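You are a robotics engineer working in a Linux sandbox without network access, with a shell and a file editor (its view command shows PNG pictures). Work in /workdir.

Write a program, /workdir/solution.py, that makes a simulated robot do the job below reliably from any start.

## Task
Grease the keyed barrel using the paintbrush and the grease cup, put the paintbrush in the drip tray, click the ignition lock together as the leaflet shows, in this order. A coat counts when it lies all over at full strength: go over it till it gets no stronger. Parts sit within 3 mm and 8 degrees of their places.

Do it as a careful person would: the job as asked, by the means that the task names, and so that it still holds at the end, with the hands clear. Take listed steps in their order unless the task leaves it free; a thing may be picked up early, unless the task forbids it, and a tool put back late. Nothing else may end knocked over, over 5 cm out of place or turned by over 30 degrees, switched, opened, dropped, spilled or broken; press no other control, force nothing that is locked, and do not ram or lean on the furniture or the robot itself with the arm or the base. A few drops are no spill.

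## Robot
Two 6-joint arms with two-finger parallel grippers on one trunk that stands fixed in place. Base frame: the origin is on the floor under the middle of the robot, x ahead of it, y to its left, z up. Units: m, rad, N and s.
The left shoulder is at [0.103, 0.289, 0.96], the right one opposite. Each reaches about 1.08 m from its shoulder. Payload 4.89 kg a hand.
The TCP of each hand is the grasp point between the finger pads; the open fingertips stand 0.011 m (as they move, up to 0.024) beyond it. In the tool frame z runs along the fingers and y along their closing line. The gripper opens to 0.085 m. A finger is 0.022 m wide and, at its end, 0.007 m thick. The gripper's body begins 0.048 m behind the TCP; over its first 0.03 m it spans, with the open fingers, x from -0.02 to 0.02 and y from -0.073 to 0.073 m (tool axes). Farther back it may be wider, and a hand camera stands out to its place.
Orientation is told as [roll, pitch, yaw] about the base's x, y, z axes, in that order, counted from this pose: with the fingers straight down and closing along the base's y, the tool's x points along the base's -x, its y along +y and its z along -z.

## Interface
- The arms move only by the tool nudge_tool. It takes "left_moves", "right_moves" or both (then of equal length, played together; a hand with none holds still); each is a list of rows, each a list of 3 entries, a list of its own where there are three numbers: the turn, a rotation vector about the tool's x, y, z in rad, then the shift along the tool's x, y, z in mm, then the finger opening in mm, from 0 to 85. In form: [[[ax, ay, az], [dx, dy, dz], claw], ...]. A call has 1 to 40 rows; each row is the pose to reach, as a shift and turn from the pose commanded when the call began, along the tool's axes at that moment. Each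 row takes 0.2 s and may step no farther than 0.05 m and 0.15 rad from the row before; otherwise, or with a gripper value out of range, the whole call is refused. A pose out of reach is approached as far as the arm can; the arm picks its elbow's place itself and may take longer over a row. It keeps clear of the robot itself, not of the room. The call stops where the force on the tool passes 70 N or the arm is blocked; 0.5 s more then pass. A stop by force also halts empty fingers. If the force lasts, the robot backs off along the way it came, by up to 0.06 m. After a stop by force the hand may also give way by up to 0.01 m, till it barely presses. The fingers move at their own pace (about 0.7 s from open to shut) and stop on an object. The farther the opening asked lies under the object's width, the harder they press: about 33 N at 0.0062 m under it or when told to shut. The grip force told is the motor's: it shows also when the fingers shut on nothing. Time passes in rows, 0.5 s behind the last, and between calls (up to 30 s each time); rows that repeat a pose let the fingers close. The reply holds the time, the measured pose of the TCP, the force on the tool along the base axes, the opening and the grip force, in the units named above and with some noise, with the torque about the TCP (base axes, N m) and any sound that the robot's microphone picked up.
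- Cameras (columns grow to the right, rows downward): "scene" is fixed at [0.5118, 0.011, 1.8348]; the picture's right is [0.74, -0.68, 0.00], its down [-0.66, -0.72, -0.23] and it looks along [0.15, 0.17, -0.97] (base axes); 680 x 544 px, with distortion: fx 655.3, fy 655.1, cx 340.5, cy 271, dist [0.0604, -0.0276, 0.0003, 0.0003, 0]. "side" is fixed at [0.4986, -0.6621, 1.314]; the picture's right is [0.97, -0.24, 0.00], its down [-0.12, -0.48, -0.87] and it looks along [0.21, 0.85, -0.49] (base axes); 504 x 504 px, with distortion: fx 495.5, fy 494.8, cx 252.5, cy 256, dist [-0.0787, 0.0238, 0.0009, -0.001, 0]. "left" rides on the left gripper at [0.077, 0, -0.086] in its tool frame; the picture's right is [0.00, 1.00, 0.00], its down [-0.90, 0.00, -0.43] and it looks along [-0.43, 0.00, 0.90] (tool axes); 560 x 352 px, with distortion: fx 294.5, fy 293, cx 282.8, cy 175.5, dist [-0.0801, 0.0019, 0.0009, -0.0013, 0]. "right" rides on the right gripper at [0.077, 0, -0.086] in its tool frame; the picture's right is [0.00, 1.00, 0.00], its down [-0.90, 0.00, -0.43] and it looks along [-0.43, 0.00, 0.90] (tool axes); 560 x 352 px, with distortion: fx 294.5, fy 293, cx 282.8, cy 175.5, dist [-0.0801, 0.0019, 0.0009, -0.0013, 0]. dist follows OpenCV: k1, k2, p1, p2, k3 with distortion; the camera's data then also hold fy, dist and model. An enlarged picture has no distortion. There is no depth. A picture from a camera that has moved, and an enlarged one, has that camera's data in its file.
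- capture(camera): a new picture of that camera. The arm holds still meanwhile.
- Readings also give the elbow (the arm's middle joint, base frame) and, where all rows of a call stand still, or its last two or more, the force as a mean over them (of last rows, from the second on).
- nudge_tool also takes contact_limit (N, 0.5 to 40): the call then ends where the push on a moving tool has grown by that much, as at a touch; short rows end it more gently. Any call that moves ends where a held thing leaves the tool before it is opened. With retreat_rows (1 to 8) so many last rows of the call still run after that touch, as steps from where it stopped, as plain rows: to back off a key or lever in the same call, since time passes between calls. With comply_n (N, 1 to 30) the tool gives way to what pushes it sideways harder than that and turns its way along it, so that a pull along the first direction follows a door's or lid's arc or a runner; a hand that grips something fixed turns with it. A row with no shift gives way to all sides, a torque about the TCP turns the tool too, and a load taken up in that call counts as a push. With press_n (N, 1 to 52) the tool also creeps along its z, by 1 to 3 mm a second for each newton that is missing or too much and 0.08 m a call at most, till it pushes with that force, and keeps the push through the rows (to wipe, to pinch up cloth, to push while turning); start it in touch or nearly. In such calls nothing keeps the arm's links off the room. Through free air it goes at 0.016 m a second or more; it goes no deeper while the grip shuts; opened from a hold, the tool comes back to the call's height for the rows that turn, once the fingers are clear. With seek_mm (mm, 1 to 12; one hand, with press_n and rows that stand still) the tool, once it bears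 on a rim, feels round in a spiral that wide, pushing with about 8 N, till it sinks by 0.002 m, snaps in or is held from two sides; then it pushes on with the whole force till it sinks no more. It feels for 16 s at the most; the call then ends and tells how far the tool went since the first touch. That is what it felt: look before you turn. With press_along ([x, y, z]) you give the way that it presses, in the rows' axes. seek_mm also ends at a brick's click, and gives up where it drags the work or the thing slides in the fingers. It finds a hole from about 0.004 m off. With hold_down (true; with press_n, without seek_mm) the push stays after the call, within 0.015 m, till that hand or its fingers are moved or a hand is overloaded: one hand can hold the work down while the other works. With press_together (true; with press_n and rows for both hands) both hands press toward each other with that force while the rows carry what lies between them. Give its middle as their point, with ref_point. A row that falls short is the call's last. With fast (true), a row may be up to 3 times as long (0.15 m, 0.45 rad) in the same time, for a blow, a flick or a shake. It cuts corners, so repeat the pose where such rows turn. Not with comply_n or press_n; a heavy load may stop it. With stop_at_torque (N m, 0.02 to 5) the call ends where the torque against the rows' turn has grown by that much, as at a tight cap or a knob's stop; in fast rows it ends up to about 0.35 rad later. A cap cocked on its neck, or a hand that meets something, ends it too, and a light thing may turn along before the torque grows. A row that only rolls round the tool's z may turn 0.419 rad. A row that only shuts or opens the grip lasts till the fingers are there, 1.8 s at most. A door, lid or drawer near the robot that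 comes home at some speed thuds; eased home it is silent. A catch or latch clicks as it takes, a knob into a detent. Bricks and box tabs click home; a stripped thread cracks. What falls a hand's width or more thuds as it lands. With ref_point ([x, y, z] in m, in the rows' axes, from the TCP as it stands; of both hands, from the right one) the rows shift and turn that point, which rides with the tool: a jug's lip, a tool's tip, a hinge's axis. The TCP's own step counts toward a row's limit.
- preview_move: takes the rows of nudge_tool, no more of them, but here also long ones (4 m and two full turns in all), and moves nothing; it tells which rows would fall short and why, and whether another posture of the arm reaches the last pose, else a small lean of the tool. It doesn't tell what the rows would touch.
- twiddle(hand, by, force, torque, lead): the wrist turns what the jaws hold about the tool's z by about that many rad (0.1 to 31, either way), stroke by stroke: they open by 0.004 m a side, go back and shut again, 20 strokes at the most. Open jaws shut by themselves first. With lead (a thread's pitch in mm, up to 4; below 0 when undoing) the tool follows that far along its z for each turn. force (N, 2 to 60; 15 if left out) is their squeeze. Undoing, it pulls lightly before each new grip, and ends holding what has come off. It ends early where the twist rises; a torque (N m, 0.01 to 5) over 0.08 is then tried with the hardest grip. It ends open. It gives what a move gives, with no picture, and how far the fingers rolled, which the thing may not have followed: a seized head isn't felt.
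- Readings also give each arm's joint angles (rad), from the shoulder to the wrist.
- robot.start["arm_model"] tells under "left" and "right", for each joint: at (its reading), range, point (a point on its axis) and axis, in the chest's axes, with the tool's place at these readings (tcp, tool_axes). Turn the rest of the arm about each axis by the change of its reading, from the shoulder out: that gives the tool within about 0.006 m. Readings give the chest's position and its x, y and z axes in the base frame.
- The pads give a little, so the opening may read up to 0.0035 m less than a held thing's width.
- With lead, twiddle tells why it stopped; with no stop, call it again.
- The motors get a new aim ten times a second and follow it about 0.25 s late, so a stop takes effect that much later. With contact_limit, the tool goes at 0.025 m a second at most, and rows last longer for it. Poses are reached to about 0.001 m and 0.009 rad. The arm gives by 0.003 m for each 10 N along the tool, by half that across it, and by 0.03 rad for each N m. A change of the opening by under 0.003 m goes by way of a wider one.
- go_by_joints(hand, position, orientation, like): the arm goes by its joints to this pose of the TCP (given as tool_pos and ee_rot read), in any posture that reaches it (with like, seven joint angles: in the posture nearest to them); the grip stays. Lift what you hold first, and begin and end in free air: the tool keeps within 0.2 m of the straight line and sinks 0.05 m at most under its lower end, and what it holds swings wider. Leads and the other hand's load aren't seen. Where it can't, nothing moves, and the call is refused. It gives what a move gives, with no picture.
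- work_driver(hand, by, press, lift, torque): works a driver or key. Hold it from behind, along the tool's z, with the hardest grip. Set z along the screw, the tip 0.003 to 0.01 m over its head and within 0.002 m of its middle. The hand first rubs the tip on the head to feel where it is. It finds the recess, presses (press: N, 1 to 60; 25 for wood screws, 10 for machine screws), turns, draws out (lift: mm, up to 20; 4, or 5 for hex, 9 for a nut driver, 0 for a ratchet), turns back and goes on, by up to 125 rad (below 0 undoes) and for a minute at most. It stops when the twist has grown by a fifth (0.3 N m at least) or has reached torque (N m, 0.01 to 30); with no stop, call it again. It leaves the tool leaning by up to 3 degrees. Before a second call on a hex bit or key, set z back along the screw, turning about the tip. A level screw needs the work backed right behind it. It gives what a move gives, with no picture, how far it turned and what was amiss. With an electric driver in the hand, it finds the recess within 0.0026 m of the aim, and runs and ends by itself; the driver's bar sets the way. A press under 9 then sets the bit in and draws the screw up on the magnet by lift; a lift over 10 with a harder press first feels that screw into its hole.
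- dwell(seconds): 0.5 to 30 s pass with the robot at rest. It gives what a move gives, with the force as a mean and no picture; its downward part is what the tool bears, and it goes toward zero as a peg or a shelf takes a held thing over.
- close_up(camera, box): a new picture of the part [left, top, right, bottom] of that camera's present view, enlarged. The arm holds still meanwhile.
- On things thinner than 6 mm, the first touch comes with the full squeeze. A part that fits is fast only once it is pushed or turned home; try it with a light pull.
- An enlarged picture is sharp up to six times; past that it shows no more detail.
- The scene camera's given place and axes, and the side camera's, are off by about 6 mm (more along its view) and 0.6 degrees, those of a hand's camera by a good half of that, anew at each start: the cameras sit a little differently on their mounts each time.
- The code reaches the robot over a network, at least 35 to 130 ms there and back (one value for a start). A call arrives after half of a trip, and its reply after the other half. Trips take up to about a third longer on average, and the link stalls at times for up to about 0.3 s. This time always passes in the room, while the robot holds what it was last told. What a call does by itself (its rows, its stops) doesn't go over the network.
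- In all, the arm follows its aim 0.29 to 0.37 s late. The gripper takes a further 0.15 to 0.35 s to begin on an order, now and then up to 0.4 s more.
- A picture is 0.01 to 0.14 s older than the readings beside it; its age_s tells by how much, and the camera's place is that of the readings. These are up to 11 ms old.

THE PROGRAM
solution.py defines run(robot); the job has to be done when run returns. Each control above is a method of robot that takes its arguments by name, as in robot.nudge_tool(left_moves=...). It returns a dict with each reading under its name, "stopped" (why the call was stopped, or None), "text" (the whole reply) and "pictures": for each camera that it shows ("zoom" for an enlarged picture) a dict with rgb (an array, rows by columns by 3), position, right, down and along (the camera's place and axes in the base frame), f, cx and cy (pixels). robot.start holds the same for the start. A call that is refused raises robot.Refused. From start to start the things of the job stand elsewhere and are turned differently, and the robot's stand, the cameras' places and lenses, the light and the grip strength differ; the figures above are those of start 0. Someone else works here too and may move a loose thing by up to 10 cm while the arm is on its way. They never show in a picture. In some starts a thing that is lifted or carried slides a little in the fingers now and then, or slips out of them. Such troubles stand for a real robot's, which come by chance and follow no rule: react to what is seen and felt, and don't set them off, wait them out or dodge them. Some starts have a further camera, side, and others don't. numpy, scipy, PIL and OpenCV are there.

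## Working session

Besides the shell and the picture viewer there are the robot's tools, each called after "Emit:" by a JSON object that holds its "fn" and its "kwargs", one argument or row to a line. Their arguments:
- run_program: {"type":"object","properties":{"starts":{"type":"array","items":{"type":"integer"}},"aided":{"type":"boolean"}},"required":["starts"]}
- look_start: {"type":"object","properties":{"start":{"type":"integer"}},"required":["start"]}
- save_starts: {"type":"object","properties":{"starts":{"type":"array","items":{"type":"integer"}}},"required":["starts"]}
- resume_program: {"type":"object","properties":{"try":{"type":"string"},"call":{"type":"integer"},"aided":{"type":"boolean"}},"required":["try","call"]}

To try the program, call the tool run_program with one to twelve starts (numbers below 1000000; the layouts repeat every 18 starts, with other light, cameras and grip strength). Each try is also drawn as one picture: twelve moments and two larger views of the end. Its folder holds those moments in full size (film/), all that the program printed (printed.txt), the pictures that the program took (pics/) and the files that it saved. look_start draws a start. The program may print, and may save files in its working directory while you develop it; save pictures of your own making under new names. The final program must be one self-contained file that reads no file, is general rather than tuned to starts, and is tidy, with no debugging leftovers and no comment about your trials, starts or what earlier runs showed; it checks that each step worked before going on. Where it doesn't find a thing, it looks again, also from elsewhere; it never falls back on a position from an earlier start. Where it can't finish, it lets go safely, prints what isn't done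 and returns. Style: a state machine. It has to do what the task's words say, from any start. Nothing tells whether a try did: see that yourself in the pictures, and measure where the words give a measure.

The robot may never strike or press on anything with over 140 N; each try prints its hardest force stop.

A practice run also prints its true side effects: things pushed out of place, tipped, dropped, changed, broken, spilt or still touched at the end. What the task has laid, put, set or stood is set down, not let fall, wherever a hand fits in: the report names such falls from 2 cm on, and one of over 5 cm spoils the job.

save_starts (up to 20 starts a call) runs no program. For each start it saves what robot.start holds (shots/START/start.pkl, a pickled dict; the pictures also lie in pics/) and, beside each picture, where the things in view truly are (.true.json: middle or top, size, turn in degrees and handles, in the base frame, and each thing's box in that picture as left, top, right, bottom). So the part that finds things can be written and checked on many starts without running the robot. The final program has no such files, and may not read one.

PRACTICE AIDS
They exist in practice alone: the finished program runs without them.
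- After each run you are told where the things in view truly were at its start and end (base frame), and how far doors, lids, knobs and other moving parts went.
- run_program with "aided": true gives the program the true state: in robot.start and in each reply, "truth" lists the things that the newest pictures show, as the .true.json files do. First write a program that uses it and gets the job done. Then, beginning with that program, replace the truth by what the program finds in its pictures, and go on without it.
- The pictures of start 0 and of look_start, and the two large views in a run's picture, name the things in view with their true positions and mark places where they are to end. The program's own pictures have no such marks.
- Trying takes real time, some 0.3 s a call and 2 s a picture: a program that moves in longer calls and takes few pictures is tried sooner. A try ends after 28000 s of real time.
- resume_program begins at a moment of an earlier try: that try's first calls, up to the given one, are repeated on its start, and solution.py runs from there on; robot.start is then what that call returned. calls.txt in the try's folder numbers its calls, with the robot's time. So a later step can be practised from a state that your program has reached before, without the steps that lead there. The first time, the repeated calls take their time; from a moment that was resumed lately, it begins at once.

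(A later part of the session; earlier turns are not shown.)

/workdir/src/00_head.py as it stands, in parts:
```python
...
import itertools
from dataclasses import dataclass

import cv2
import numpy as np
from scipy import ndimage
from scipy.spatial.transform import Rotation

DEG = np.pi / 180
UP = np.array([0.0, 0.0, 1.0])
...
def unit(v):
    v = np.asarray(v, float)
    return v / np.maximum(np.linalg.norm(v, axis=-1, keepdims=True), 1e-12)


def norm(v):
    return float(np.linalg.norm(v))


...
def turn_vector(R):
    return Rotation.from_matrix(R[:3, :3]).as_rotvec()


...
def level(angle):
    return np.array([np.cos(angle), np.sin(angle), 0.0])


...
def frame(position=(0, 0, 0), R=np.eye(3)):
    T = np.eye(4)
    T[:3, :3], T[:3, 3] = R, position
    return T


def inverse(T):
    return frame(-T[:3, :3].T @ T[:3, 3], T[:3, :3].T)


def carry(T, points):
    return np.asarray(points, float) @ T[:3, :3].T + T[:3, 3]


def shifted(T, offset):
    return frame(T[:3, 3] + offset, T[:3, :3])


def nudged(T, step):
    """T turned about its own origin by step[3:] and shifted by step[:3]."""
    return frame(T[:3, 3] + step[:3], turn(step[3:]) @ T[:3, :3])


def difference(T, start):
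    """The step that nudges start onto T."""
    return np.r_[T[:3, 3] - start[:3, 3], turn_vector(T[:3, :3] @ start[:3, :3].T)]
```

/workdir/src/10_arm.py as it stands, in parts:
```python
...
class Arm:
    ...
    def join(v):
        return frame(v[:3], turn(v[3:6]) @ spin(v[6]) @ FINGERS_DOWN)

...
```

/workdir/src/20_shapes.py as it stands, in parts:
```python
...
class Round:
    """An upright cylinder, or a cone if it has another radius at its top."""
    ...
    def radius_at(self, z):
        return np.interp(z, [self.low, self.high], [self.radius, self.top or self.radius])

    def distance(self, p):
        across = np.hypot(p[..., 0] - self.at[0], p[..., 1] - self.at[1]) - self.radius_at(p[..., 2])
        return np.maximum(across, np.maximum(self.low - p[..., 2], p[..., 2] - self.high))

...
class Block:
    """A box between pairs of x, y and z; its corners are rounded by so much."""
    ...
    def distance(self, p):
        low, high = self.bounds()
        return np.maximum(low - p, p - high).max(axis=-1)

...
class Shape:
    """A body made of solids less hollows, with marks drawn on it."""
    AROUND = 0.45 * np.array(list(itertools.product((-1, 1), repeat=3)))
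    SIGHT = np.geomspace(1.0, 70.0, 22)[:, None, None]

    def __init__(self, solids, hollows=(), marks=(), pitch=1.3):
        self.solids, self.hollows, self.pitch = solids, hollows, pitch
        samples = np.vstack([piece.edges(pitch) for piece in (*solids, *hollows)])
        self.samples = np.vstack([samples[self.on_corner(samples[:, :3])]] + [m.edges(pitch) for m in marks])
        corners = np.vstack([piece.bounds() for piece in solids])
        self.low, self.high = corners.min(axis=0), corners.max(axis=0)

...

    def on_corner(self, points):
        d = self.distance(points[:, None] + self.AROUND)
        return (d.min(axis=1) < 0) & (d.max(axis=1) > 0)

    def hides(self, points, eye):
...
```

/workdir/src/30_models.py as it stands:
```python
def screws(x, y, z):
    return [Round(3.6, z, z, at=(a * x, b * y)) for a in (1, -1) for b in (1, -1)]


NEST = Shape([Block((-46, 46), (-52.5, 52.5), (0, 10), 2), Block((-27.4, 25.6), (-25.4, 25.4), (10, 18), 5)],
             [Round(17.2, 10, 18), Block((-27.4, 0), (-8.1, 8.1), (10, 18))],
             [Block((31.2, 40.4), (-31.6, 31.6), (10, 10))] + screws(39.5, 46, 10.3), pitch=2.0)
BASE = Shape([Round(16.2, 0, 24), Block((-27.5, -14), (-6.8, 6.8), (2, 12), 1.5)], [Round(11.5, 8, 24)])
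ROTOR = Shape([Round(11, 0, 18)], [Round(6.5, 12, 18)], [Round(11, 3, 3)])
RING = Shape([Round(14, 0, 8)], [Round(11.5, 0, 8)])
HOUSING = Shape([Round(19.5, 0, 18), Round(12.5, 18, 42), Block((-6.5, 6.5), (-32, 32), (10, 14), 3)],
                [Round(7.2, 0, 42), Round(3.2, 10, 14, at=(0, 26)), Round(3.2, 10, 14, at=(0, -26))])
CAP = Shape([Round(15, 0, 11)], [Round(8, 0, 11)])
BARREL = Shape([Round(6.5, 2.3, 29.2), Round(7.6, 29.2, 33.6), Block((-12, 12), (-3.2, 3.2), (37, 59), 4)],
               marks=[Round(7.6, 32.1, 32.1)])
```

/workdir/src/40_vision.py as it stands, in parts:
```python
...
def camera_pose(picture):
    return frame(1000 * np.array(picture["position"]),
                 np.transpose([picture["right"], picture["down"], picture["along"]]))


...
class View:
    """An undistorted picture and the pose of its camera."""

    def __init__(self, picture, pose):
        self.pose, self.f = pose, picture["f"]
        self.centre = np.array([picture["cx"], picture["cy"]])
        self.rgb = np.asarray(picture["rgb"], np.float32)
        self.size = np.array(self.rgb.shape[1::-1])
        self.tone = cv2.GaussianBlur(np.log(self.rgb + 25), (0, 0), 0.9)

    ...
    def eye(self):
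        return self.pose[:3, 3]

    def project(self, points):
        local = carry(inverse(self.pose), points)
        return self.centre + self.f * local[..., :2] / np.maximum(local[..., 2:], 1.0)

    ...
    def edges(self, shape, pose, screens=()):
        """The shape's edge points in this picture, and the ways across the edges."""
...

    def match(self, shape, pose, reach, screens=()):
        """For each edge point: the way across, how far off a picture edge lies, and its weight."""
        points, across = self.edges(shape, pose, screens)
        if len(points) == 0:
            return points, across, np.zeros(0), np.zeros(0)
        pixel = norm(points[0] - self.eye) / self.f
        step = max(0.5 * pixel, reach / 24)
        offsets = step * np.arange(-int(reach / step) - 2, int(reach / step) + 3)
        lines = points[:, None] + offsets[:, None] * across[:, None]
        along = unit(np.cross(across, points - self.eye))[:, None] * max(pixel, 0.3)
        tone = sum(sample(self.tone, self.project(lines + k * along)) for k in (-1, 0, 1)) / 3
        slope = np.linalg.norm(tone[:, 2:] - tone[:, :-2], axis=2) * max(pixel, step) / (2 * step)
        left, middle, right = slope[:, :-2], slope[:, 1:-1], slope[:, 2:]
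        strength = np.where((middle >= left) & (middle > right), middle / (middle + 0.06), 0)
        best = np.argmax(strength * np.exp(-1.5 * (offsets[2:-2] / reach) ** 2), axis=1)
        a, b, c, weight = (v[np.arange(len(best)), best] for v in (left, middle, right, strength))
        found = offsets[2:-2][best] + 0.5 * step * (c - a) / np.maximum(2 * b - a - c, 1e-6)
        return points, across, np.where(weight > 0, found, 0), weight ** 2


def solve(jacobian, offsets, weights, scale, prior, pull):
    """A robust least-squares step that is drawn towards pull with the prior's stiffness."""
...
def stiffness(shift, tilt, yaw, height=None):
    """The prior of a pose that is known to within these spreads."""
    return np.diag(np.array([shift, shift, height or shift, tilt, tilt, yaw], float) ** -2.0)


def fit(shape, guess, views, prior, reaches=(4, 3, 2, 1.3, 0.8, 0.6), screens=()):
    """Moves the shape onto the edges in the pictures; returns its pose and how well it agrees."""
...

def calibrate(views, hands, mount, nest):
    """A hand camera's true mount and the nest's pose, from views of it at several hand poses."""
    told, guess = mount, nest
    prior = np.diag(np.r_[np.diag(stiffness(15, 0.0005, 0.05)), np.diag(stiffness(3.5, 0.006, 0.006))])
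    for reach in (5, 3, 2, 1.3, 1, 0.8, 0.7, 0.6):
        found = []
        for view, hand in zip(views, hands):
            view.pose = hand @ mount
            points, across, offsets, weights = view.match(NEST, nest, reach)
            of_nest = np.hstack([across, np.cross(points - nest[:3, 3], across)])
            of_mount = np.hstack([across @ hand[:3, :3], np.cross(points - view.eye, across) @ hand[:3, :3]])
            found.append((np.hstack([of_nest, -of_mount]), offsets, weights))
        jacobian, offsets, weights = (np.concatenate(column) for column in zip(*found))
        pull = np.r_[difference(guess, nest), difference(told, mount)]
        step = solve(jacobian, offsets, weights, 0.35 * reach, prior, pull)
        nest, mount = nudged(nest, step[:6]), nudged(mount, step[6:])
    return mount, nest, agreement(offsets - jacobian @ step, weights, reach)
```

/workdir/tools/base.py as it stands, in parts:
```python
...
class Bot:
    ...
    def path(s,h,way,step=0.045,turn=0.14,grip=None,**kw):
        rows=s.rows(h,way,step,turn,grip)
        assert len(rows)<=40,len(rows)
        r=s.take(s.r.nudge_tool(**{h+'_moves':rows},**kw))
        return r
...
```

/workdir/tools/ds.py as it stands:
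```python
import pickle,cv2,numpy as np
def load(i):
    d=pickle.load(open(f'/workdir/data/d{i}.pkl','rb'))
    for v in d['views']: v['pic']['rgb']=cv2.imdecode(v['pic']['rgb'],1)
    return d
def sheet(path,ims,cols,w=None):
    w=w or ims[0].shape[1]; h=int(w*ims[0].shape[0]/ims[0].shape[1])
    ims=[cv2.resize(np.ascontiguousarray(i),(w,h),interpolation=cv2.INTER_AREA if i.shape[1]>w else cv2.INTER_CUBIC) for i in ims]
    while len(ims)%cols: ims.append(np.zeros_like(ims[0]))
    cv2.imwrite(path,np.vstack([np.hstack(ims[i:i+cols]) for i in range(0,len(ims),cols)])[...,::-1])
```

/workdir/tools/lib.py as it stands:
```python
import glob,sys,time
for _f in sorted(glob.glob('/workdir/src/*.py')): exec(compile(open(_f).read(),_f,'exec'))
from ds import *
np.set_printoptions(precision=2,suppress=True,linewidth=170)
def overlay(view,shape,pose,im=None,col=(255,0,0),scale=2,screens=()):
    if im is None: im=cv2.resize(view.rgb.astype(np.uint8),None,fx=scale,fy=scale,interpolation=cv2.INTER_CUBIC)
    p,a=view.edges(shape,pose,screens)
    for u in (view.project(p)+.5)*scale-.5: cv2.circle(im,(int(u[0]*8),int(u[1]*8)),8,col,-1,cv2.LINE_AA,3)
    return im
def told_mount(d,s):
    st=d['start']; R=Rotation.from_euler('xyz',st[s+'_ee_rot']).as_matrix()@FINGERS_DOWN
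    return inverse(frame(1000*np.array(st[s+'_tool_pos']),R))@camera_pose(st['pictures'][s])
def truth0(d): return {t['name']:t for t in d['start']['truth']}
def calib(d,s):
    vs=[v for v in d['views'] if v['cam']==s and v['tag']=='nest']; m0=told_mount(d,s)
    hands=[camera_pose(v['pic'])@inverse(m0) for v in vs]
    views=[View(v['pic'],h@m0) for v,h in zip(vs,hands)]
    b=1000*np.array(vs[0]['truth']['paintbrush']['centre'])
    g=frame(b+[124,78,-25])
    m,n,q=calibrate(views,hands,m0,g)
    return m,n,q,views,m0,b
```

View /workdir/tmp/a.png

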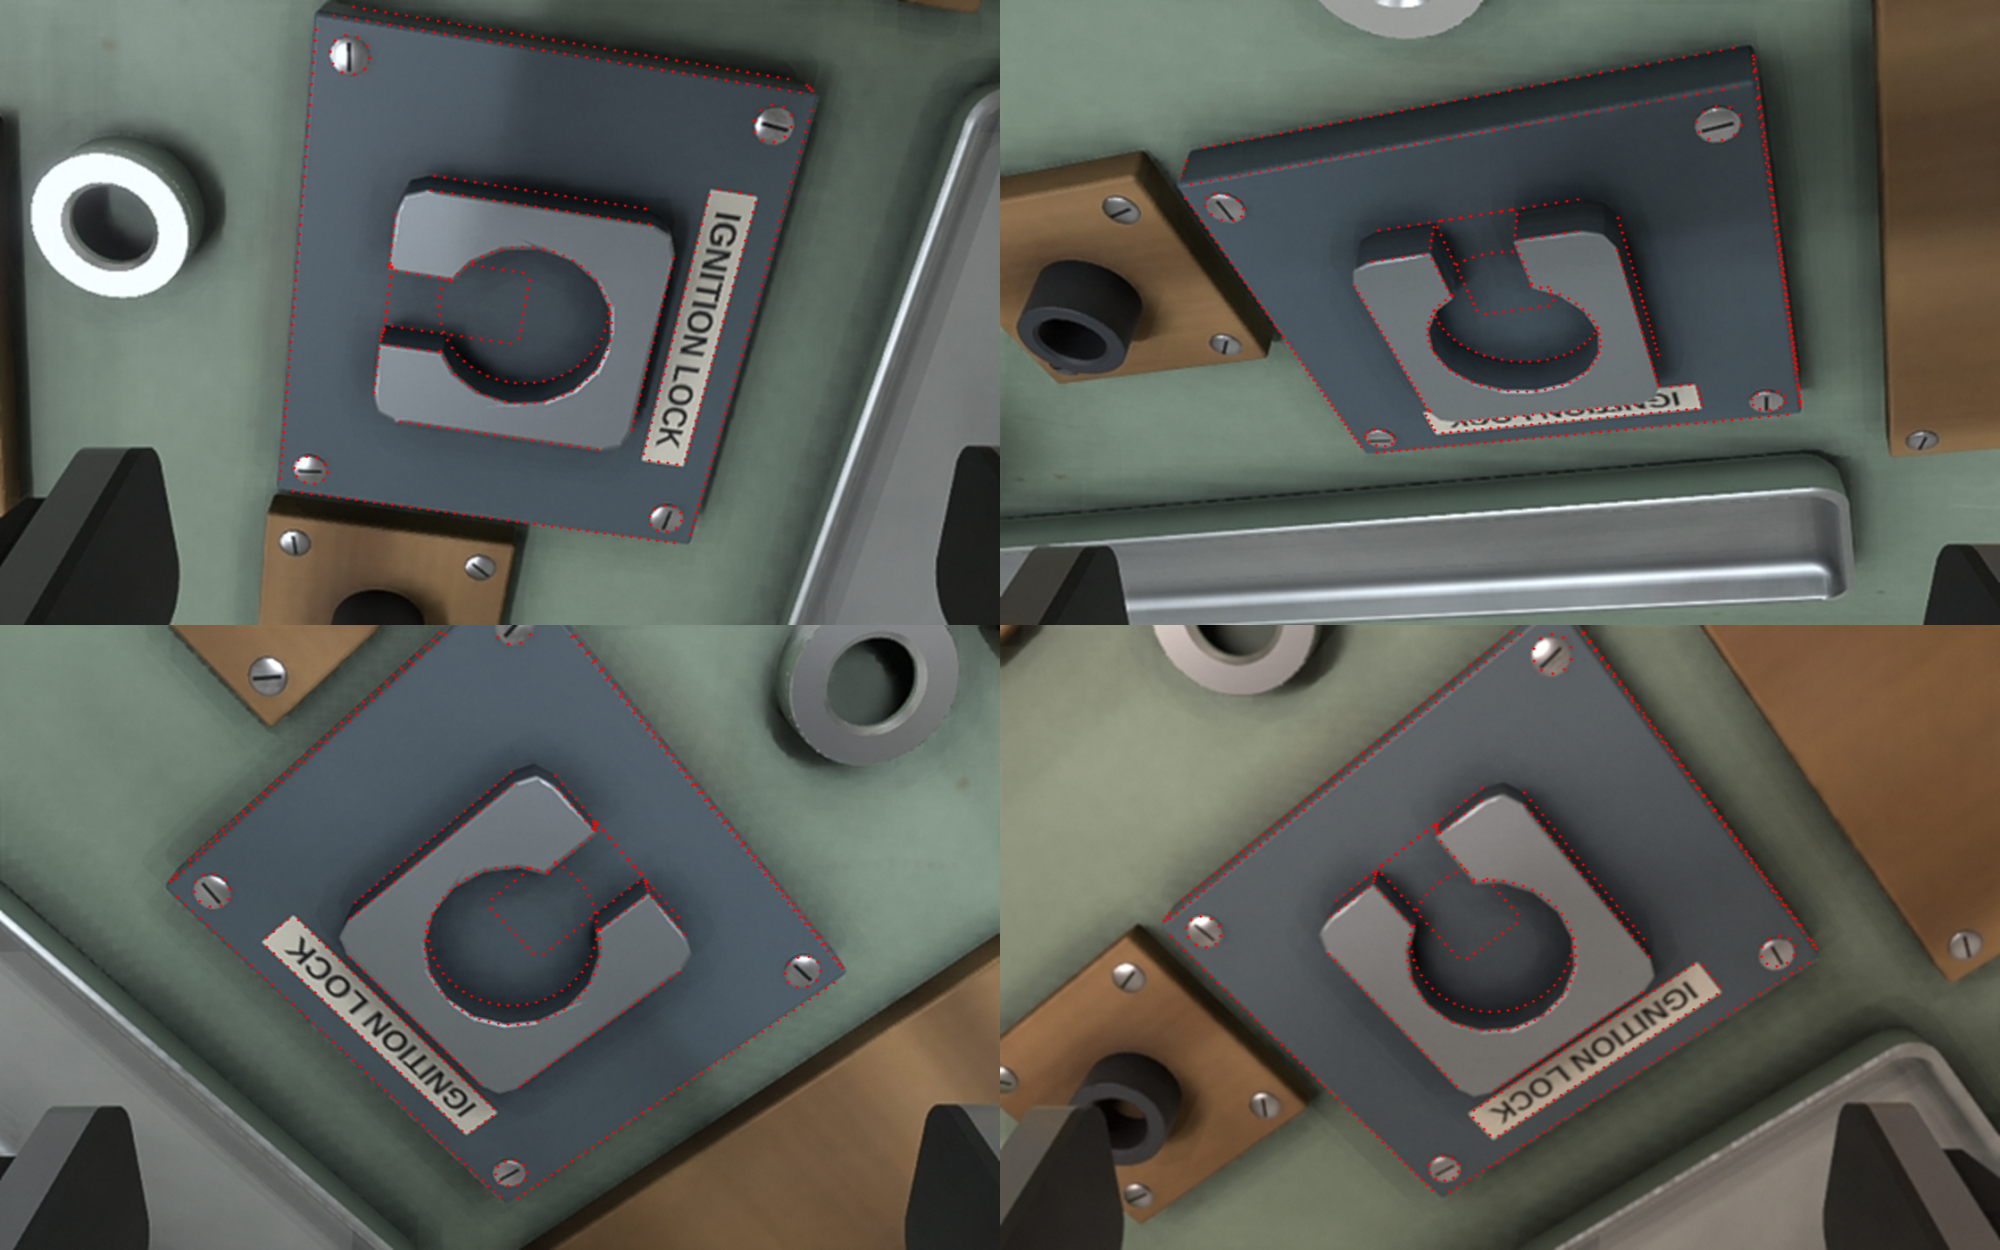

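```bash
cd /workdir; python - <<'E'
s=open('src/20_shapes.py').read()
s=s.replace("""    AROUND = 0.45 * np.array(list(itertools.product((-1, 1), repeat=3)))
""","")
s=s.replace("samples[self.on_corner(samples[:, :3])]","samples[self.on_corner(samples)]")
s=s.replace("""    def on_corner(self, points):
        d = self.distance(points[:, None] + self.AROUND)
        return (d.min(axis=1) < 0) & (d.max(axis=1) > 0)
""","""    def on_corner(self, samples):
        first = unit(np.cross(samples[:, 3:], np.where(abs(samples[:, 5:]) > 0.5, level(0), UP)))
        second = np.cross(samples[:, 3:], first)
        angles = (np.arange(16) + 0.5)[:, None, None] * np.pi / 8
        around = samples[:, :3] + 0.3 * (np.cos(angles) * first + np.sin(angles) * second)
        return ~np.isin(np.sum(self.distance(around) < 0, axis=0), (0, 8, 16))
""")
open('src/20_shapes.py','w').write(s)
s=open('src/40_vision.py').read()
s=s.replace('''    def __init__(self, picture, pose):
        self.pose, self.f = pose, picture["f"]
''','''    def __init__(self, picture, pose, distance):
        self.pose, self.f = pose, picture["f"]
        self.shrink = min(1.0, distance / self.f / 0.6)
''')
s=s.replace('''    def project(self''','''    @cached_property
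    def grain(self):
        """The direction of the edges, as a vector at twice its angle that saturates with contrast."""
        tone = cv2.resize(self.tone, None, fx=self.shrink, fy=self.shrink, interpolation=cv2.INTER_AREA)
        gx, gy = (cv2.Sobel(tone, -1, dx, 1 - dx, scale=1 / 8) for dx in (1, 0))
        xx, yy, xy = (np.sum(a * b, axis=2) for a, b in ((gx, gx), (gy, gy), (gx, gy)))
        return cv2.GaussianBlur(np.dstack([xx - yy, 2 * xy]) / (xx + yy + 0.05 ** 2)[..., None], (0, 0), 0.8)

    def on_level(self, pixels, height):
        """Where the rays through these pixels meet a level plane."""
        flat = (np.asarray(pixels, float) - self.centre) / self.f
        rays = np.concatenate([flat, np.ones_like(flat[..., :1])], axis=-1) @ self.pose[:3, :3].T
        return self.eye + rays * (height - self.eye[2]) / rays[..., 2:]

    def project(self''')
s=s.replace('''    def match(self''','''    def search(self, shape, pose, radius, screens=()):
        """The pose slid level, by up to the radius, to where its edges agree best; and that score."""
        points, across = self.edges(shape, pose, screens)
        if len(points) < 10:
            return pose, 0.0
        pixels = self.project(points)
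        normal = unit(self.project(points + 0.1 * across) - pixels)
        cells = np.round((pixels + 0.5) * self.shrink - 0.5).astype(int)
        low, size = cells.min(axis=0), np.ptp(cells, axis=0) + 1
        template = np.zeros((size[1], size[0], 2), np.float32)
        np.add.at(template, tuple((cells - low).T[::-1]), np.c_[2 * normal[:, 0] ** 2 - 1, 2 * normal.prod(axis=1)])
        middle = points.mean(axis=0)
        room = int(radius * self.shrink * self.f / norm(middle - self.eye)) + 1
        window = cv2.warpAffine(self.grain, np.c_[np.eye(2), room - low], tuple(map(int, size + 2 * room)))
        scores = cv2.matchTemplate(window, template, cv2.TM_CCORR) / len(points)
        _, best, _, cell = cv2.minMaxLoc(scores)
        moved = self.on_level(self.project(middle) + (np.array(cell) - room) / self.shrink, middle[2])
        return shifted(pose, moved - middle), best

    def match(self''')
s=s[:s.index("def calibrate")]+'''def calibrate(views, mount, guess):
    """A hand camera's true mount and the nest's pose, from views of it at several hand poses."""
    sights, worst = [], 1.0
    for view in views:
        pose, _ = view.search(NEST, guess, 20)
        pose, quality = fit(NEST, pose, [view], stiffness(5, 0.02, 0.03), (3, 2, 1.3, 1, 0.8, 0.6))
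        points, across, offsets, weights = view.match(NEST, pose, 0.6)
        sights.append((view.pose @ inverse(mount), carry(inverse(pose), points), across @ view.pose[:3, :3],
                       np.sqrt(weights)))
        worst = min(worst, quality)
        sights[-1] += (np.sum((points - view.eye) * across, axis=1) + offsets,)

    def misfit(x):
        camera, nest = nudged(mount, x[:6]), nudged(guess, x[6:])
        errors = [weights * (np.sum(carry(inverse(hand @ camera) @ nest, points) * across, axis=1) - offsets)
                  for hand, points, across, weights, offsets in sights]
        return np.concatenate(errors + [0.5 * x / [3.5, 3.5, 3.5, 0.006, 0.006, 0.006, 20, 20, 20, 1e-4, 1e-4, 0.1]])

    x = least_squares(misfit, np.zeros(12), x_scale=[1, 1, 1, 0.01, 0.01, 0.01] * 2).x
    return nudged(mount, x[:6]), nudged(guess, x[6:]), worst, np.std(misfit(x))


'''
open('src/40_vision.py','w').write(s)
s=open('src/00_head.py').read()
s=s.replace("from dataclasses import dataclass\n","from dataclasses import dataclass\nfrom functools import cached_property\n").replace("from scipy.spatial","from scipy.optimize import least_squares\nfrom scipy.spatial")
open('src/00_head.py','w').write(s)
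s=open('tools/lib.py').read()
s=s[:s.index("def calib")]+'''def calib(d,s):
    vs=[v for v in d['views'] if v['cam']==s and v['tag']=='nest']; m0=told_mount(d,s)
    views=[View(v['pic'],camera_pose(v['pic']),215) for v in vs]
    b=1000*np.array(vs[0]['truth']['paintbrush']['centre'])
    g=frame(b+[124,78,-25])
    m,n,q,sd=calibrate(views,m0,g)
    for v in views: v.pose=v.pose@inverse(m0)@m
    return m,n,(q,sd),views,m0,b
def groups(shape):
    out=[]
    for kind,ps in (('S',shape.solids),('H',shape.hollows),('M',shape.marks)):
        for k,p in enumerate(ps):
            if isinstance(p,Round):
                for z in sorted({p.low,p.high}): out.append(('c',f'{kind}{k} r{p.radius_at(z):.1f} z{z} at{p.at}',p,z))
                if kind=='S': out.append(('f',f'{kind}{k} flank r{p.radius}',p,None))
            else:
                cs=np.unique(np.array(list(itertools.product(p.x,p.y,p.z)),float),axis=0)
                for a,b in itertools.combinations(cs,2):
                    if np.count_nonzero(a-b)==1:
                        ax=int(np.nonzero(a-b)[0][0]); out.append(('l',f'{kind}{k} '+' '.join(f"{'xyz'[j]}={a[j]}" for j in range(3) if j!=ax),a,ax))
    return out
def dims(shape,items,reach=1.0):
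    """items: (view,pose). regress the displacement of every edge"""
    P,A,O,W=[],[],[],[]
    for v,pose in items:
        p,a,o,w=v.match(shape,pose,reach); P.append(carry(inverse(pose),p)); A.append(a@pose[:3,:3]); O.append(o); W.append(w)
    P,A,O,W=map(np.concatenate,(P,A,O,W))
    for kind,name,p,e in groups(shape):
        if kind in 'cf':
            rad=P[:,:2]-p.at; r=np.linalg.norm(rad,axis=1); ar=np.sum(A[:,:2]*rad,1)/np.maximum(r,1e-6)
            if kind=='c': m=(abs(r-p.radius_at(e))<.01)&(abs(P[:,2]-e)<.01); J=np.c_[ar,A[:,2]]; lab='dr dz'
            else: m=(abs(r-p.radius_at(P[:,2]))<.01)&(P[:,2]>p.low+.05)&(P[:,2]<p.high-.05); J=ar[:,None]; lab='dr'
        else:
            o=[j for j in range(3) if j!=e]; m=np.all(abs(P[:,o]-p[o])<.01,axis=1); J=A[:,o]; lab=' '.join('d'+'xyz'[j] for j in o)
        if m.sum()<30: continue
        x=solve(J[m],O[m],W[m],.3,np.eye(J.shape[1])*.5,np.zeros(J.shape[1])); res=O[m]-J[m]@x
        print(f'{name:36s} n={m.sum():6d} w={W[m].mean():.2f} {lab}={x} inl={np.sum(W[m]*(abs(res)<.25))/W[m].sum():.2f}')
'''
open('tools/lib.py','w').write(s)
s=open('src/20_shapes.py').read()
s=s.replace("self.solids, self.hollows, self.pitch = solids, hollows, pitch","self.solids, self.hollows, self.marks, self.pitch = solids, hollows, marks, pitch")
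open('src/20_shapes.py','w').write(s)
E
cat > tmp/t1.py <<'E'
import sys; sys.path.insert(0,'/workdir/tools')
from lib import *
ims=[];items=[];R=[]
for i in range(18):
    d=load(i)
    for s in('left','right'):
        t=time.time(); m,n,q,views,m0,b=calib(d,s); R.append(np.r_[n[:3,3]-b,turn_vector(n)[2]/DEG])
        if len(sys.argv)>1: print(i,s,'nest-brush',R[-1],'mount',difference(m,m0)*[1,1,1,57,57,57],np.array(q),round(time.time()-t,2))
        if i==0: ims+=[overlay(v,NEST,n) for v in views]
        items+=[(v,n) for v in views]
print(np.mean(R,0),np.std(R,0),np.abs(R-np.mean(R,0)).max(0))
dims(NEST,items)
sheet('tmp/a.png',ims[:4],2,1000)
E
python tmp/t1.py v
```

```text
0 left nest-brush [125.35  76.31 -25.57   0.54] mount [-1.84 -4.1   1.77  0.1  -0.19 -0.3 ] [0.51 0.17] 0.57
0 right nest-brush [124.78  77.04 -25.86   0.05] mount [ 2.05  2.33 -4.07  0.01  0.04  0.36] [0.44 0.2 ] 0.55
1 left nest-brush [124.39  77.1  -24.68   0.63] mount [ 2.89 -0.56 -0.94 -0.38 -0.14 -0.26] [0.5  0.18] 0.52
1 right nest-brush [125.01  77.14 -25.63  -0.74] mount [-2.38  0.01  2.36 -0.32 -0.02  0.74] [0.49 0.18] 0.52
2 left nest-brush [125.39  76.76 -26.23   0.74] mount [ 1.87 -0.35  1.15 -0.13 -0.44 -0.57] [0.44 0.3 ] 0.48
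2 right nest-brush [124.74  76.45 -26.    -0.14] mount [-0.46  3.74 -2.46 -0.35  0.2   0.46] [0.48 0.18] 0.5
3 left nest-brush [124.91  77.09 -24.99   0.46] mount [ 0.9  -1.85 -4.28 -0.33  0.15 -0.24] [0.43 0.18] 0.49
3 right nest-brush [125.26  76.85 -26.04  -0.43] mount [-4.87 -4.16  3.18  0.15  0.2   0.5 ] [0.44 0.19] 0.52
4 left nest-brush [124.53  77.4  -26.34   0.33] mount [ 0.33 -1.21  1.87 -0.18 -0.78 -0.69] [0.47 0.24] 0.5
4 right nest-brush [125.04  77.21 -25.29  -0.45] mount [ 2.44 -0.77 -0.99  0.18 -0.03  0.61] [0.46 0.18] 0.52
5 left nest-brush [124.62  77.57 -24.03   0.39] mount [ 2.86 -0.88 -4.95  0.01  0.18 -0.23] [0.47 0.27] 0.53
5 right nest-brush [125.21  76.94 -25.66  -0.16] mount [-1.19  0.91  0.85  0.14 -0.27  0.38] [0.48 0.2 ] 0.55
6 left nest-brush [124.91  78.04 -24.6    1.23] mount [ 6.07 -0.08 -3.64  0.26 -0.56 -0.93] [0.46 0.25] 0.51
6 right nest-brush [124.7   76.98 -24.7   -0.36] mount [ 0.06 -3.32 -2.09  0.34 -0.47  0.44] [0.51 0.18] 0.53
7 left nest-brush [125.08  76.59 -25.85   0.38] mount [ 1.24  1.68  2.49  0.26  0.44 -0.42] [0.49 0.15] 0.51
7 right nest-brush [124.69  76.92 -26.65  -0.41] mount [ 1.67  3.35  4.68  0.19 -0.41  0.55] [0.44 0.18] 0.45
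8 left nest-brush [125.06  76.49 -24.3    0.4 ] mount [-1.08 -0.85 -0.28 -0.05  0.21 -0.47] [0.46 0.18] 0.46
8 right nest-brush [124.54  76.94 -25.73  -0.3 ] mount [-0.61 -1.69 -7.01  0.06  0.33  0.27] [0.39 0.18] 0.42
9 left nest-brush [125.74  77.48 -24.19  -0.01] mount [-3.23  1.74 -0.96 -0.18  0.12  0.2 ] [0.48 0.2 ] 0.41
9 right nest-brush [124.9   77.   -25.81  -0.56] mount [ 3.08 -2.03 -3.71  0.26  0.09  0.7 ] [0.42 0.19] 0.51
10 left nest-brush [124.47  76.85 -24.57   0.52] mount [ 2.7   0.51 -5.19  0.22 -0.12 -0.19] [0.47 0.22] 0.52
10 right nest-brush [125.13  77.03 -26.75  -0.33] mount [ 1.32 -0.35  1.14  0.06  0.18  0.7 ] [0.43 0.2 ] 0.55
11 left nest-brush [124.83  76.53 -24.39   0.78] mount [ 2.08 -0.63 -1.05  0.01 -0.05 -0.46] [0.54 0.17] 0.49
11 right nest-brush [124.63  77.06 -25.61  -0.58] mount [ 1.14 -0.74  1.84  0.2  -0.17  0.76] [0.36 0.19] 0.5
12 left nest-brush [125.06  77.45 -23.96   0.09] mount [ 6.51 -2.45 -7.13 -0.14 -0.29 -0.05] [0.45 0.21] 0.53
12 right nest-brush [124.67  76.21 -27.29  -0.69] mount [ 3.28  4.1   0.05  0.38 -0.05  0.77] [0.45 0.18] 0.58
13 left nest-brush [124.97  77.34 -25.96   0.31] mount [-2.36  4.03  7.71  0.07 -0.02  0.01] [0.55 0.14] 0.56
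13 right nest-brush [125.29  77.   -26.18  -0.33] mount [ 0.11  2.26  1.64 -0.19  0.06  0.52] [0.43 0.17] 0.53
14 left nest-brush [125.37  77.08 -24.31   0.58] mount [ 1.42  0.4  -0.13  0.16  0.09 -0.55] [0.46 0.19] 0.49
14 right nest-brush [124.97  76.86 -26.12  -0.97] mount [-1.81  3.84  2.55 -0.09 -0.04  0.32] [0.46 0.18] 0.52
15 left nest-brush [124.26  77.29 -25.11   0.36] mount [ 0.13  1.62 -2.59 -0.02 -0.46 -0.59] [0.46 0.18] 0.55
15 right nest-brush [124.46  77.37 -25.57  -1.01] mount [ 2.72  3.68 -6.29 -0.11 -0.32  0.95] [0.41 0.28] 0.6
16 left nest-brush [125.14  76.59 -24.69   0.89] mount [-2.99  2.85  0.87 -0.17  0.03 -0.79] [0.5  0.16] 0.44
16 right nest-brush [124.69  76.83 -25.71  -0.04] mount [-0.66 -0.51 -1.71  0.09  0.2   0.01] [0.48 0.2 ] 0.46
17 left nest-brush [125.28  76.92 -25.21   0.46] mount [-0.37  1.61 -1.87 -0.55 -0.17 -0.53] [0.52 0.18] 0.46
17 right nest-brush [124.    77.52 -26.12  -1.62] mount [ 7.18  2.58 -5.05 -0.04 -0.07  1.57] [0.39 0.41] 0.49
[124.89  77.01 -25.44   0.  ] [0.36 0.38 0.82 0.61] [0.89 1.03 1.85 1.62]
S0 x=-46.0 y=-52.5                   n=   163 w=0.46 dx dy=[-0.13  0.04] inl=0.62
S0 x=-46.0 z=0.0                     n=  3418 w=0.52 dx dz=[-0.37  0.62] inl=0.82
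S0 y=-52.5 z=0.0                     n=  2269 w=0.39 dy dz=[-0.13  0.6 ] inl=0.75
S0 x=-46.0 z=10.0                    n=  5260 w=0.43 dx dz=[-0.23 -0.36] inl=0.75
S0 y=-52.5 z=10.0                    n=  4671 w=0.50 dy dz=[0.11 0.09] inl=0.76
S0 x=-46.0 y=52.5                    n=   168 w=0.49 dx dy=[-0.03 -0.11] inl=0.61
S0 y=52.5 z=0.0                      n=  2253 w=0.51 dy dz=[0.05 0.52] inl=0.58
S0 y=52.5 z=10.0                     n=  4693 w=0.41 dy dz=[-0.08 -0.3 ] inl=0.57
S0 x=46.0 y=-52.5                    n=   143 w=0.49 dx dy=[ 0.05 -0.08] inl=0.90
S0 x=46.0 z=10.0                     n=  5400 w=0.46 dx dz=[ 0.65 -0.53] inl=0.82
S0 x=46.0 y=52.5                     n=   149 w=0.34 dx dy=[0.28 0.02] inl=0.54
S1 x=-27.4 z=10.0                    n=   905 w=0.38 dx dz=[ 0.27 -0.08] inl=0.81
S1 y=-25.4 z=10.0                    n=  1188 w=0.39 dy dz=[-0.08  0.3 ] inl=0.93
S1 x=-27.4 z=18.0                    n=  1296 w=0.75 dx dz=[ 0.2  -0.21] inl=0.89
S1 y=-25.4 z=18.0                    n=  2376 w=0.72 dy dz=[-0.03  0.08] inl=0.85
S1 y=25.4 z=10.0                     n=  1188 w=0.31 dy dz=[-0.02 -0.02] inl=0.63
S1 y=25.4 z=18.0                     n=  2376 w=0.69 dy dz=[-0.04  0.12] inl=0.81
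S1 x=25.6 z=18.0                     n=  2160 w=0.67 dx dz=[-0.08  0.18] inl=0.86
H0 r17.2 z10 at(0.0, 0.0)            n=  2846 w=0.39 dr dz=[-0.11 -0.15] inl=0.61
H0 r17.2 z18 at(0.0, 0.0)            n=  4860 w=0.75 dr dz=[-0.37  0.06] inl=0.77
H1 x=-27.4 y=-8.1                    n=   388 w=0.49 dx dy=[0.19 0.09] inl=0.65
H1 x=-27.4 z=10.0                    n=   905 w=0.38 dx dz=[ 0.27 -0.08] inl=0.81
H1 y=-8.1 z=10.0                     n=   324 w=0.49 dy dz=[ 0.09 -0.02] inl=0.78
H1 x=-27.4 z=18.0                    n=  1296 w=0.75 dx dz=[ 0.2  -0.21] inl=0.89
H1 y=-8.1 z=18.0                     n=   648 w=0.73 dy dz=[0.11 0.01] inl=0.75
H1 x=-27.4 y=8.1                     n=   386 w=0.40 dx dy=[ 0.24 -0.1 ] inl=0.63
H1 y=8.1 z=10.0                      n=   324 w=0.47 dy dz=[-0.15 -0.1 ] inl=0.85
H1 y=8.1 z=18.0                      n=   648 w=0.72 dy dz=[-0.22 -0.1 ] inl=0.72
M0 x=31.2 z=10.0                     n=  2376 w=0.76 dx dz=[-0.25  0.36] inl=0.94
M0 y=-31.6 z=10.0                    n=   432 w=0.72 dy dz=[0.01 0.45] inl=0.90
M0 y=31.6 z=10.0                     n=   428 w=0.69 dy dz=[-0.11  0.4 ] inl=0.86
M0 x=40.4 z=10.0                     n=  3348 w=0.75 dx dz=[-0.13  0.34] inl=0.92
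M1 r3.6 z10.3 at(39.5, 46)           n=  1080 w=0.57 dr dz=[-0.01  0.18] inl=0.47
M2 r3.6 z10.3 at(39.5, -46)          n=  1080 w=0.60 dr dz=[-0.06  0.35] inl=0.59
M3 r3.6 z10.3 at(-39.5, 46)          n=  1045 w=0.54 dr dz=[-0.05  0.16] inl=0.58
M4 r3.6 z10.3 at(-39.5, -46)         n=  1016 w=0.57 dr dz=[-0.15  0.21] inl=0.59
```

```bash
cd /workdir; python - <<'E'
s=open('src/30_models.py').read()
s=s.replace(s[s.index("NEST ="):s.index("BASE =")],'''NEST = Shape([Block((-46.4, 46.5), (-52.5, 52.5), (0.6, 9.7), 2), Block((-27.2, 25.5), (-25.4, 25.4), (9.7, 18), 5)],
             [Round(16.9, 9.7, 18), Block((-27.2, 0), (-8, 8), (9.7, 18))],
             [Block((31, 40.3), (-31.5, 31.5), (10.3, 10.3))] + screws(39.5, 46, 10.4), pitch=2.0)
''')
open('src/30_models.py','w').write(s)
E
python tmp/t1.py; for o in "0.5,0.5" "-0.5,-0.5"; do sed "s/^ims=/_i=View.__init__\ndef ini(s,*a):\n    _i(s,*a); s.centre=s.centre+[$o]\nView.__init__=ini\nims=/" tmp/t1.py > tmp/t2.py; python tmp/t2.py | head -1; done;  for o in 1.003 0.997; do sed "s/^ims=/_i=View.__init__\ndef ini(s,*a):\n    _i(s,*a); s.f*=$o\nView.__init__=ini\nims=/" tmp/t1.py > tmp/t2.py; python tmp/t2.py | head -1; done
```

```text
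[124.93  76.97 -25.52  -0.05] [0.36 0.36 0.77 0.4 ] [0.88 0.97 1.76 1.43]
S0 x=-46.4 y=-52.5                   n=   163 w=0.46 dx dy=[0.11 0.14] inl=0.56
S0 x=-46.4 z=0.6                     n=  3416 w=0.51 dx dz=[-0.2   0.23] inl=0.91
S0 y=-52.5 z=0.6                     n=  2269 w=0.39 dy dz=[-0.14 -0.16] inl=0.75
S0 x=-46.4 z=9.7                     n=  5255 w=0.43 dx dz=[ 0.02 -0.07] inl=0.85
S0 y=-52.5 z=9.7                     n=  4667 w=0.50 dy dz=[0.09 0.19] inl=0.74
S0 x=-46.4 y=52.5                    n=   168 w=0.51 dx dy=[ 0.17 -0.13] inl=0.61
S0 y=52.5 z=0.6                      n=  2253 w=0.52 dy dz=[0.12 0.71] inl=0.62
S0 y=52.5 z=9.7                      n=  4692 w=0.41 dy dz=[-0.07 -0.03] inl=0.58
S0 x=46.5 y=-52.5                    n=   144 w=0.46 dx dy=[-0.43 -0.1 ] inl=0.88
S0 x=46.5 z=9.7                      n=  5400 w=0.46 dx dz=[ 0.12 -0.16] inl=0.88
S0 x=46.5 y=52.5                     n=   154 w=0.38 dx dy=[0.15 0.04] inl=0.65
S1 x=-27.2 z=9.7                     n=   904 w=0.38 dx dz=[-0.04  0.24] inl=0.88
S1 y=-25.4 z=9.7                     n=  1134 w=0.38 dy dz=[-0.05  0.42] inl=0.90
S1 x=-27.2 z=18.0                    n=  1296 w=0.74 dx dz=[-0.05 -0.25] inl=0.93
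S1 y=-25.4 z=18.0                    n=  2268 w=0.71 dy dz=[-0.02  0.02] inl=0.81
S1 y=25.4 z=9.7                      n=  1134 w=0.30 dy dz=[0.01 0.24] inl=0.64
S1 y=25.4 z=18.0                     n=  2268 w=0.69 dy dz=[-0.02  0.09] inl=0.87
S1 x=25.5 z=18.0                     n=  2160 w=0.66 dx dz=[0.02 0.09] inl=0.87
H0 r16.9 z9.7 at(0.0, 0.0)           n=  2723 w=0.37 dr dz=[0.07 0.2 ] inl=0.67
H0 r16.9 z18 at(0.0, 0.0)            n=  4644 w=0.75 dr dz=[-0.08  0.01] inl=0.80
H1 x=-27.2 y=-8.0                    n=   387 w=0.50 dx dy=[-0.03  0.03] inl=0.66
H1 x=-27.2 z=9.7                     n=   904 w=0.38 dx dz=[-0.04  0.24] inl=0.88
H1 y=-8.0 z=9.7                      n=   324 w=0.48 dy dz=[-0.07  0.01] inl=0.78
H1 x=-27.2 z=18.0                    n=  1296 w=0.74 dx dz=[-0.05 -0.25] inl=0.93
H1 y=-8.0 z=18.0                     n=   648 w=0.73 dy dz=[ 0.04 -0.01] inl=0.79
H1 x=-27.2 y=8.0                     n=   386 w=0.40 dx dy=[ 0.02 -0.01] inl=0.58
H1 y=8.0 z=9.7                       n=   324 w=0.48 dy dz=[-0.04  0.18] inl=0.86
H1 y=8.0 z=18.0                      n=   648 w=0.72 dy dz=[-0.12 -0.1 ] inl=0.74
H1 x=0.0 z=9.7                       n=   108 w=0.29 dx dz=[0.   0.34] inl=0.68
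H1 x=0.0 z=18.0                      n=   216 w=0.76 dx dz=[-0.    0.11] inl=0.80
M0 x=31.0 z=10.3                     n=  2388 w=0.76 dx dz=[-0.06 -0.  ] inl=0.97
M0 y=-31.5 z=10.3                    n=   432 w=0.72 dy dz=[-0.08  0.08] inl=0.86
M0 y=31.5 z=10.3                     n=   431 w=0.73 dy dz=[-0.    0.09] inl=0.88
M0 x=40.3 z=10.3                     n=  3348 w=0.75 dx dz=[-0.09  0.09] inl=0.94
M1 r3.6 z10.4 at(39.5, 46)           n=  1080 w=0.57 dr dz=[0.01 0.11] inl=0.50
M2 r3.6 z10.4 at(39.5, -46)          n=  1080 w=0.59 dr dz=[-0.04  0.21] inl=0.62
M3 r3.6 z10.4 at(-39.5, 46)          n=  1046 w=0.54 dr dz=[-0.04  0.02] inl=0.64
M4 r3.6 z10.4 at(-39.5, -46)         n=  1021 w=0.56 dr dz=[-0.14 -0.01] inl=0.66
[124.92  76.98 -25.46  -0.07] [0.36 0.37 0.73 0.42] [0.88 0.96 1.8  1.53]
[124.93  76.94 -25.46  -0.02] [0.35 0.37 0.75 0.34] [0.87 1.   1.85 1.32]
[124.91  77.02 -25.65  -0.07] [0.4  0.41 1.04 0.47] [1.29 1.   3.99 1.87]
[124.94  76.96 -25.51  -0.02] [0.34 0.34 0.69 0.32] [0.86 0.97 1.78 1.06]
```

```bash
cd /workdir; cat > tmp/t2.py <<'E'
import sys; sys.path.insert(0,'/workdir/tools')
from lib import *
d=load(0)
for v in d['views'][7:10]: print({k:x for k,x in v['pic'].items() if k!='rgb'})
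for i in range(8):
    d=load(i)
    for s in('left','right'):
        m,n,q,views,m0,b=calib(d,s); out=[]
        for v,vv in zip(views,[v for v in d['views'] if v['cam']==s and v['tag']=='nest']):
            p,qq=fit(NEST,n,[v],stiffness(5,.02,.03),(1,.8,.6,.6))
            out.append(difference(p,n)*[1,1,1,57,57,57])
            out.append(difference(camera_pose(vv['pic'])@inverse(m0),vv['tool'])[:3])
        print(i,s,*out)
E
python tmp/t2.py
```

```text
{'position': array([0.69, 0.14, 0.94]), 'right': array([ 0.62,  0.79, -0.01]), 'down': array([ 0.71, -0.56,  0.43]), 'along': array([ 0.34, -0.27, -0.9 ]), 'f': 579.9, 'cx': 273.6, 'cy': 172.0, 'age_s': 0.048}
{'position': array([ 0.62, -0.  ,  0.89]), 'right': array([-0.46,  0.88,  0.07]), 'down': array([0.56, 0.22, 0.8 ]), 'along': array([ 0.69,  0.41, -0.6 ]), 'f': 606.1, 'cx': 285.5, 'cy': 207.5, 'age_s': 0.034}
{'position': array([ 0.77, -0.01,  0.95]), 'right': array([-1.  , -0.03, -0.  ]), 'down': array([-0.03,  0.9 ,  0.43]), 'along': array([-0.01,  0.43, -0.9 ]), 'f': 590.8, 'cx': 276.7, 'cy': 179.4, 'age_s': 0.035}
0 left [-0.04  0.02  0.14  0.05  0.03 -0.03] [ 0.48 -0.68  0.1 ] [-0.07  0.06  0.1  -0.09  0.04  0.03] [ 0.78 -0.42 -0.18] [ 0.06 -0.02 -0.19 -0.1  -0.05 -0.07] [ 0.17 -0.56 -0.21]
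0 right [-0.17  0.02  0.38  0.18 -0.07  0.03] [ 0.07 -0.49  0.5 ] [ 0.59  0.49 -0.73 -0.12 -0.33 -0.06] [-0.12  0.02 -0.07] [ 0.07  0.04 -0.29 -0.1   0.06 -0.02] [-0.02  0.75  0.19]
1 left [-0.01 -0.   -0.03 -0.01  0.14 -0.06] [ 0.08 -0.06  0.33] [-0.2   0.1   0.16 -0.01  0.05  0.09] [0.34 0.26 0.37] [-0.08 -0.07  0.18 -0.08  0.02 -0.02] [-0.5   0.54  0.3 ]
1 right [-0.13  0.02  0.29  0.03  0.07  0.06] [-0.09 -0.08 -0.36] [ 0.41  0.28 -0.45  0.   -0.19 -0.13] [-0.04 -0.61 -0.34] [ 0.02 -0.09  0.08 -0.05  0.02  0.  ] [ 0.6  -0.23  0.08]
2 left [-0.17 -0.47 -0.63 -0.24  0.1  -0.03] [ 0.78  0.33 -0.1 ] [ 1.08 -1.04 -0.73 -0.05 -0.2   0.15] [ 0.3   0.15 -0.19] [ 0.34 -0.13 -0.96  0.02 -0.24 -0.1 ] [-0.02 -0.16 -0.06]
2 right [ 0.14 -0.2  -0.37 -0.14 -0.21 -0.01] [ 0.39 -0.53  0.12] [-0.23  0.03  0.14 -0.15 -0.05 -0.04] [-0.18  0.09  0.51] [ 0.02 -0.13  0.1  -0.26  0.03 -0.01] [-0.29  0.24 -0.63]
3 left [ 0.02 -0.12 -0.22 -0.15  0.06 -0.06] [0.04 0.23 0.25] [-0.37  0.11  0.33 -0.07  0.07 -0.01] [0.22 0.27 0.28] [ 0.01 -0.05 -0.02 -0.16 -0.13 -0.03] [-0.35  0.51  0.  ]
3 right [-0.16  0.06  0.35  0.13 -0.01  0.07] [ 0.17  0.1  -0.06] [ 0.12  0.11 -0.19 -0.05 -0.15 -0.12] [-0.17 -0.19 -0.39] [-0.   -0.04 -0.01 -0.12  0.07  0.01] [ 0.05 -0.23 -0.36]
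4 left [ 0.04  0.18  0.29  0.2   0.25 -0.  ] [-0.34 -0.04 -0.38] [ 0.14 -0.25 -0.26  0.27 -0.15  0.23] [-0.13 -0.11  0.07] [-0.16  0.01  0.38 -0.18  0.07 -0.03] [-0.03  0.74 -0.06]
4 right [-0.06  0.16  0.1   0.34  0.07 -0.02] [-0.37  0.24 -0.35] [ 0.15 -0.03 -0.06 -0.03 -0.1  -0.01] [ 0.14 -0.66 -0.17] [-0.11 -0.15  0.38 -0.11  0.14  0.04] [ 0.48 -0.21  0.26]
5 left [-0.11 -0.45 -0.45 -0.95 -0.03 -0.11] [-0.61 -0.35 -0.07] [ 1.17 -1.13 -0.92  0.19 -0.17  0.26] [ 0.22 -0.4   0.05] [ 0.35  0.01 -1.2  -0.    0.13 -0.02] [ 0.07  0.02 -0.02]
5 right [-0.12 -0.01  0.27  0.14  0.02  0.  ] [-0.02  0.04 -0.14] [ 0.11  0.32 -0.28 -0.21 -0.21 -0.12] [ 0.08  0.02 -0.6 ] [ 0.08 -0.08  0.06 -0.11  0.02 -0.01] [ 0.75 -0.37 -0.15]
6 left [-0.06 -0.61 -0.01 -0.01  0.19 -0.04] [-0.27 -0.16  0.01] [ 0.25  0.03 -0.23  0.    0.17  0.07] [0.12 0.32 0.08] [ 0.04 -0.01 -0.21 -0.12  0.13 -0.02] [0.47 0.42 0.05]
6 right [-0.08 -0.01  0.16  0.14  0.05  0.02] [ 0.23 -0.3   0.39] [ 0.26  0.26 -0.37 -0.02 -0.16 -0.06] [ 0.12 -0.    0.35] [-0.04 -0.16  0.26 -0.19  0.08  0.01] [-0.18  0.19  0.44]
7 left [-0.07  0.03  0.2   0.05  0.18 -0.03] [ 0.88 -0.18  0.53] [ 0.25  0.01 -0.22 -0.05 -0.04  0.06] [0.59 0.56 0.1 ] [-0.13 -0.16  0.31 -0.07  0.06 -0.02] [-0.27  0.02  0.41]
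7 right [-0.19  0.1   0.46  0.22  0.07  0.05] [ 0.05 -0.31  0.24] [ 0.43  0.21 -0.44 -0.03 -0.18 -0.09] [-0.27 -0.02 -0.17] [ 0.04  0.11 -0.24  0.09  0.11  0.05] [ 0.02  0.38 -0.18]
```

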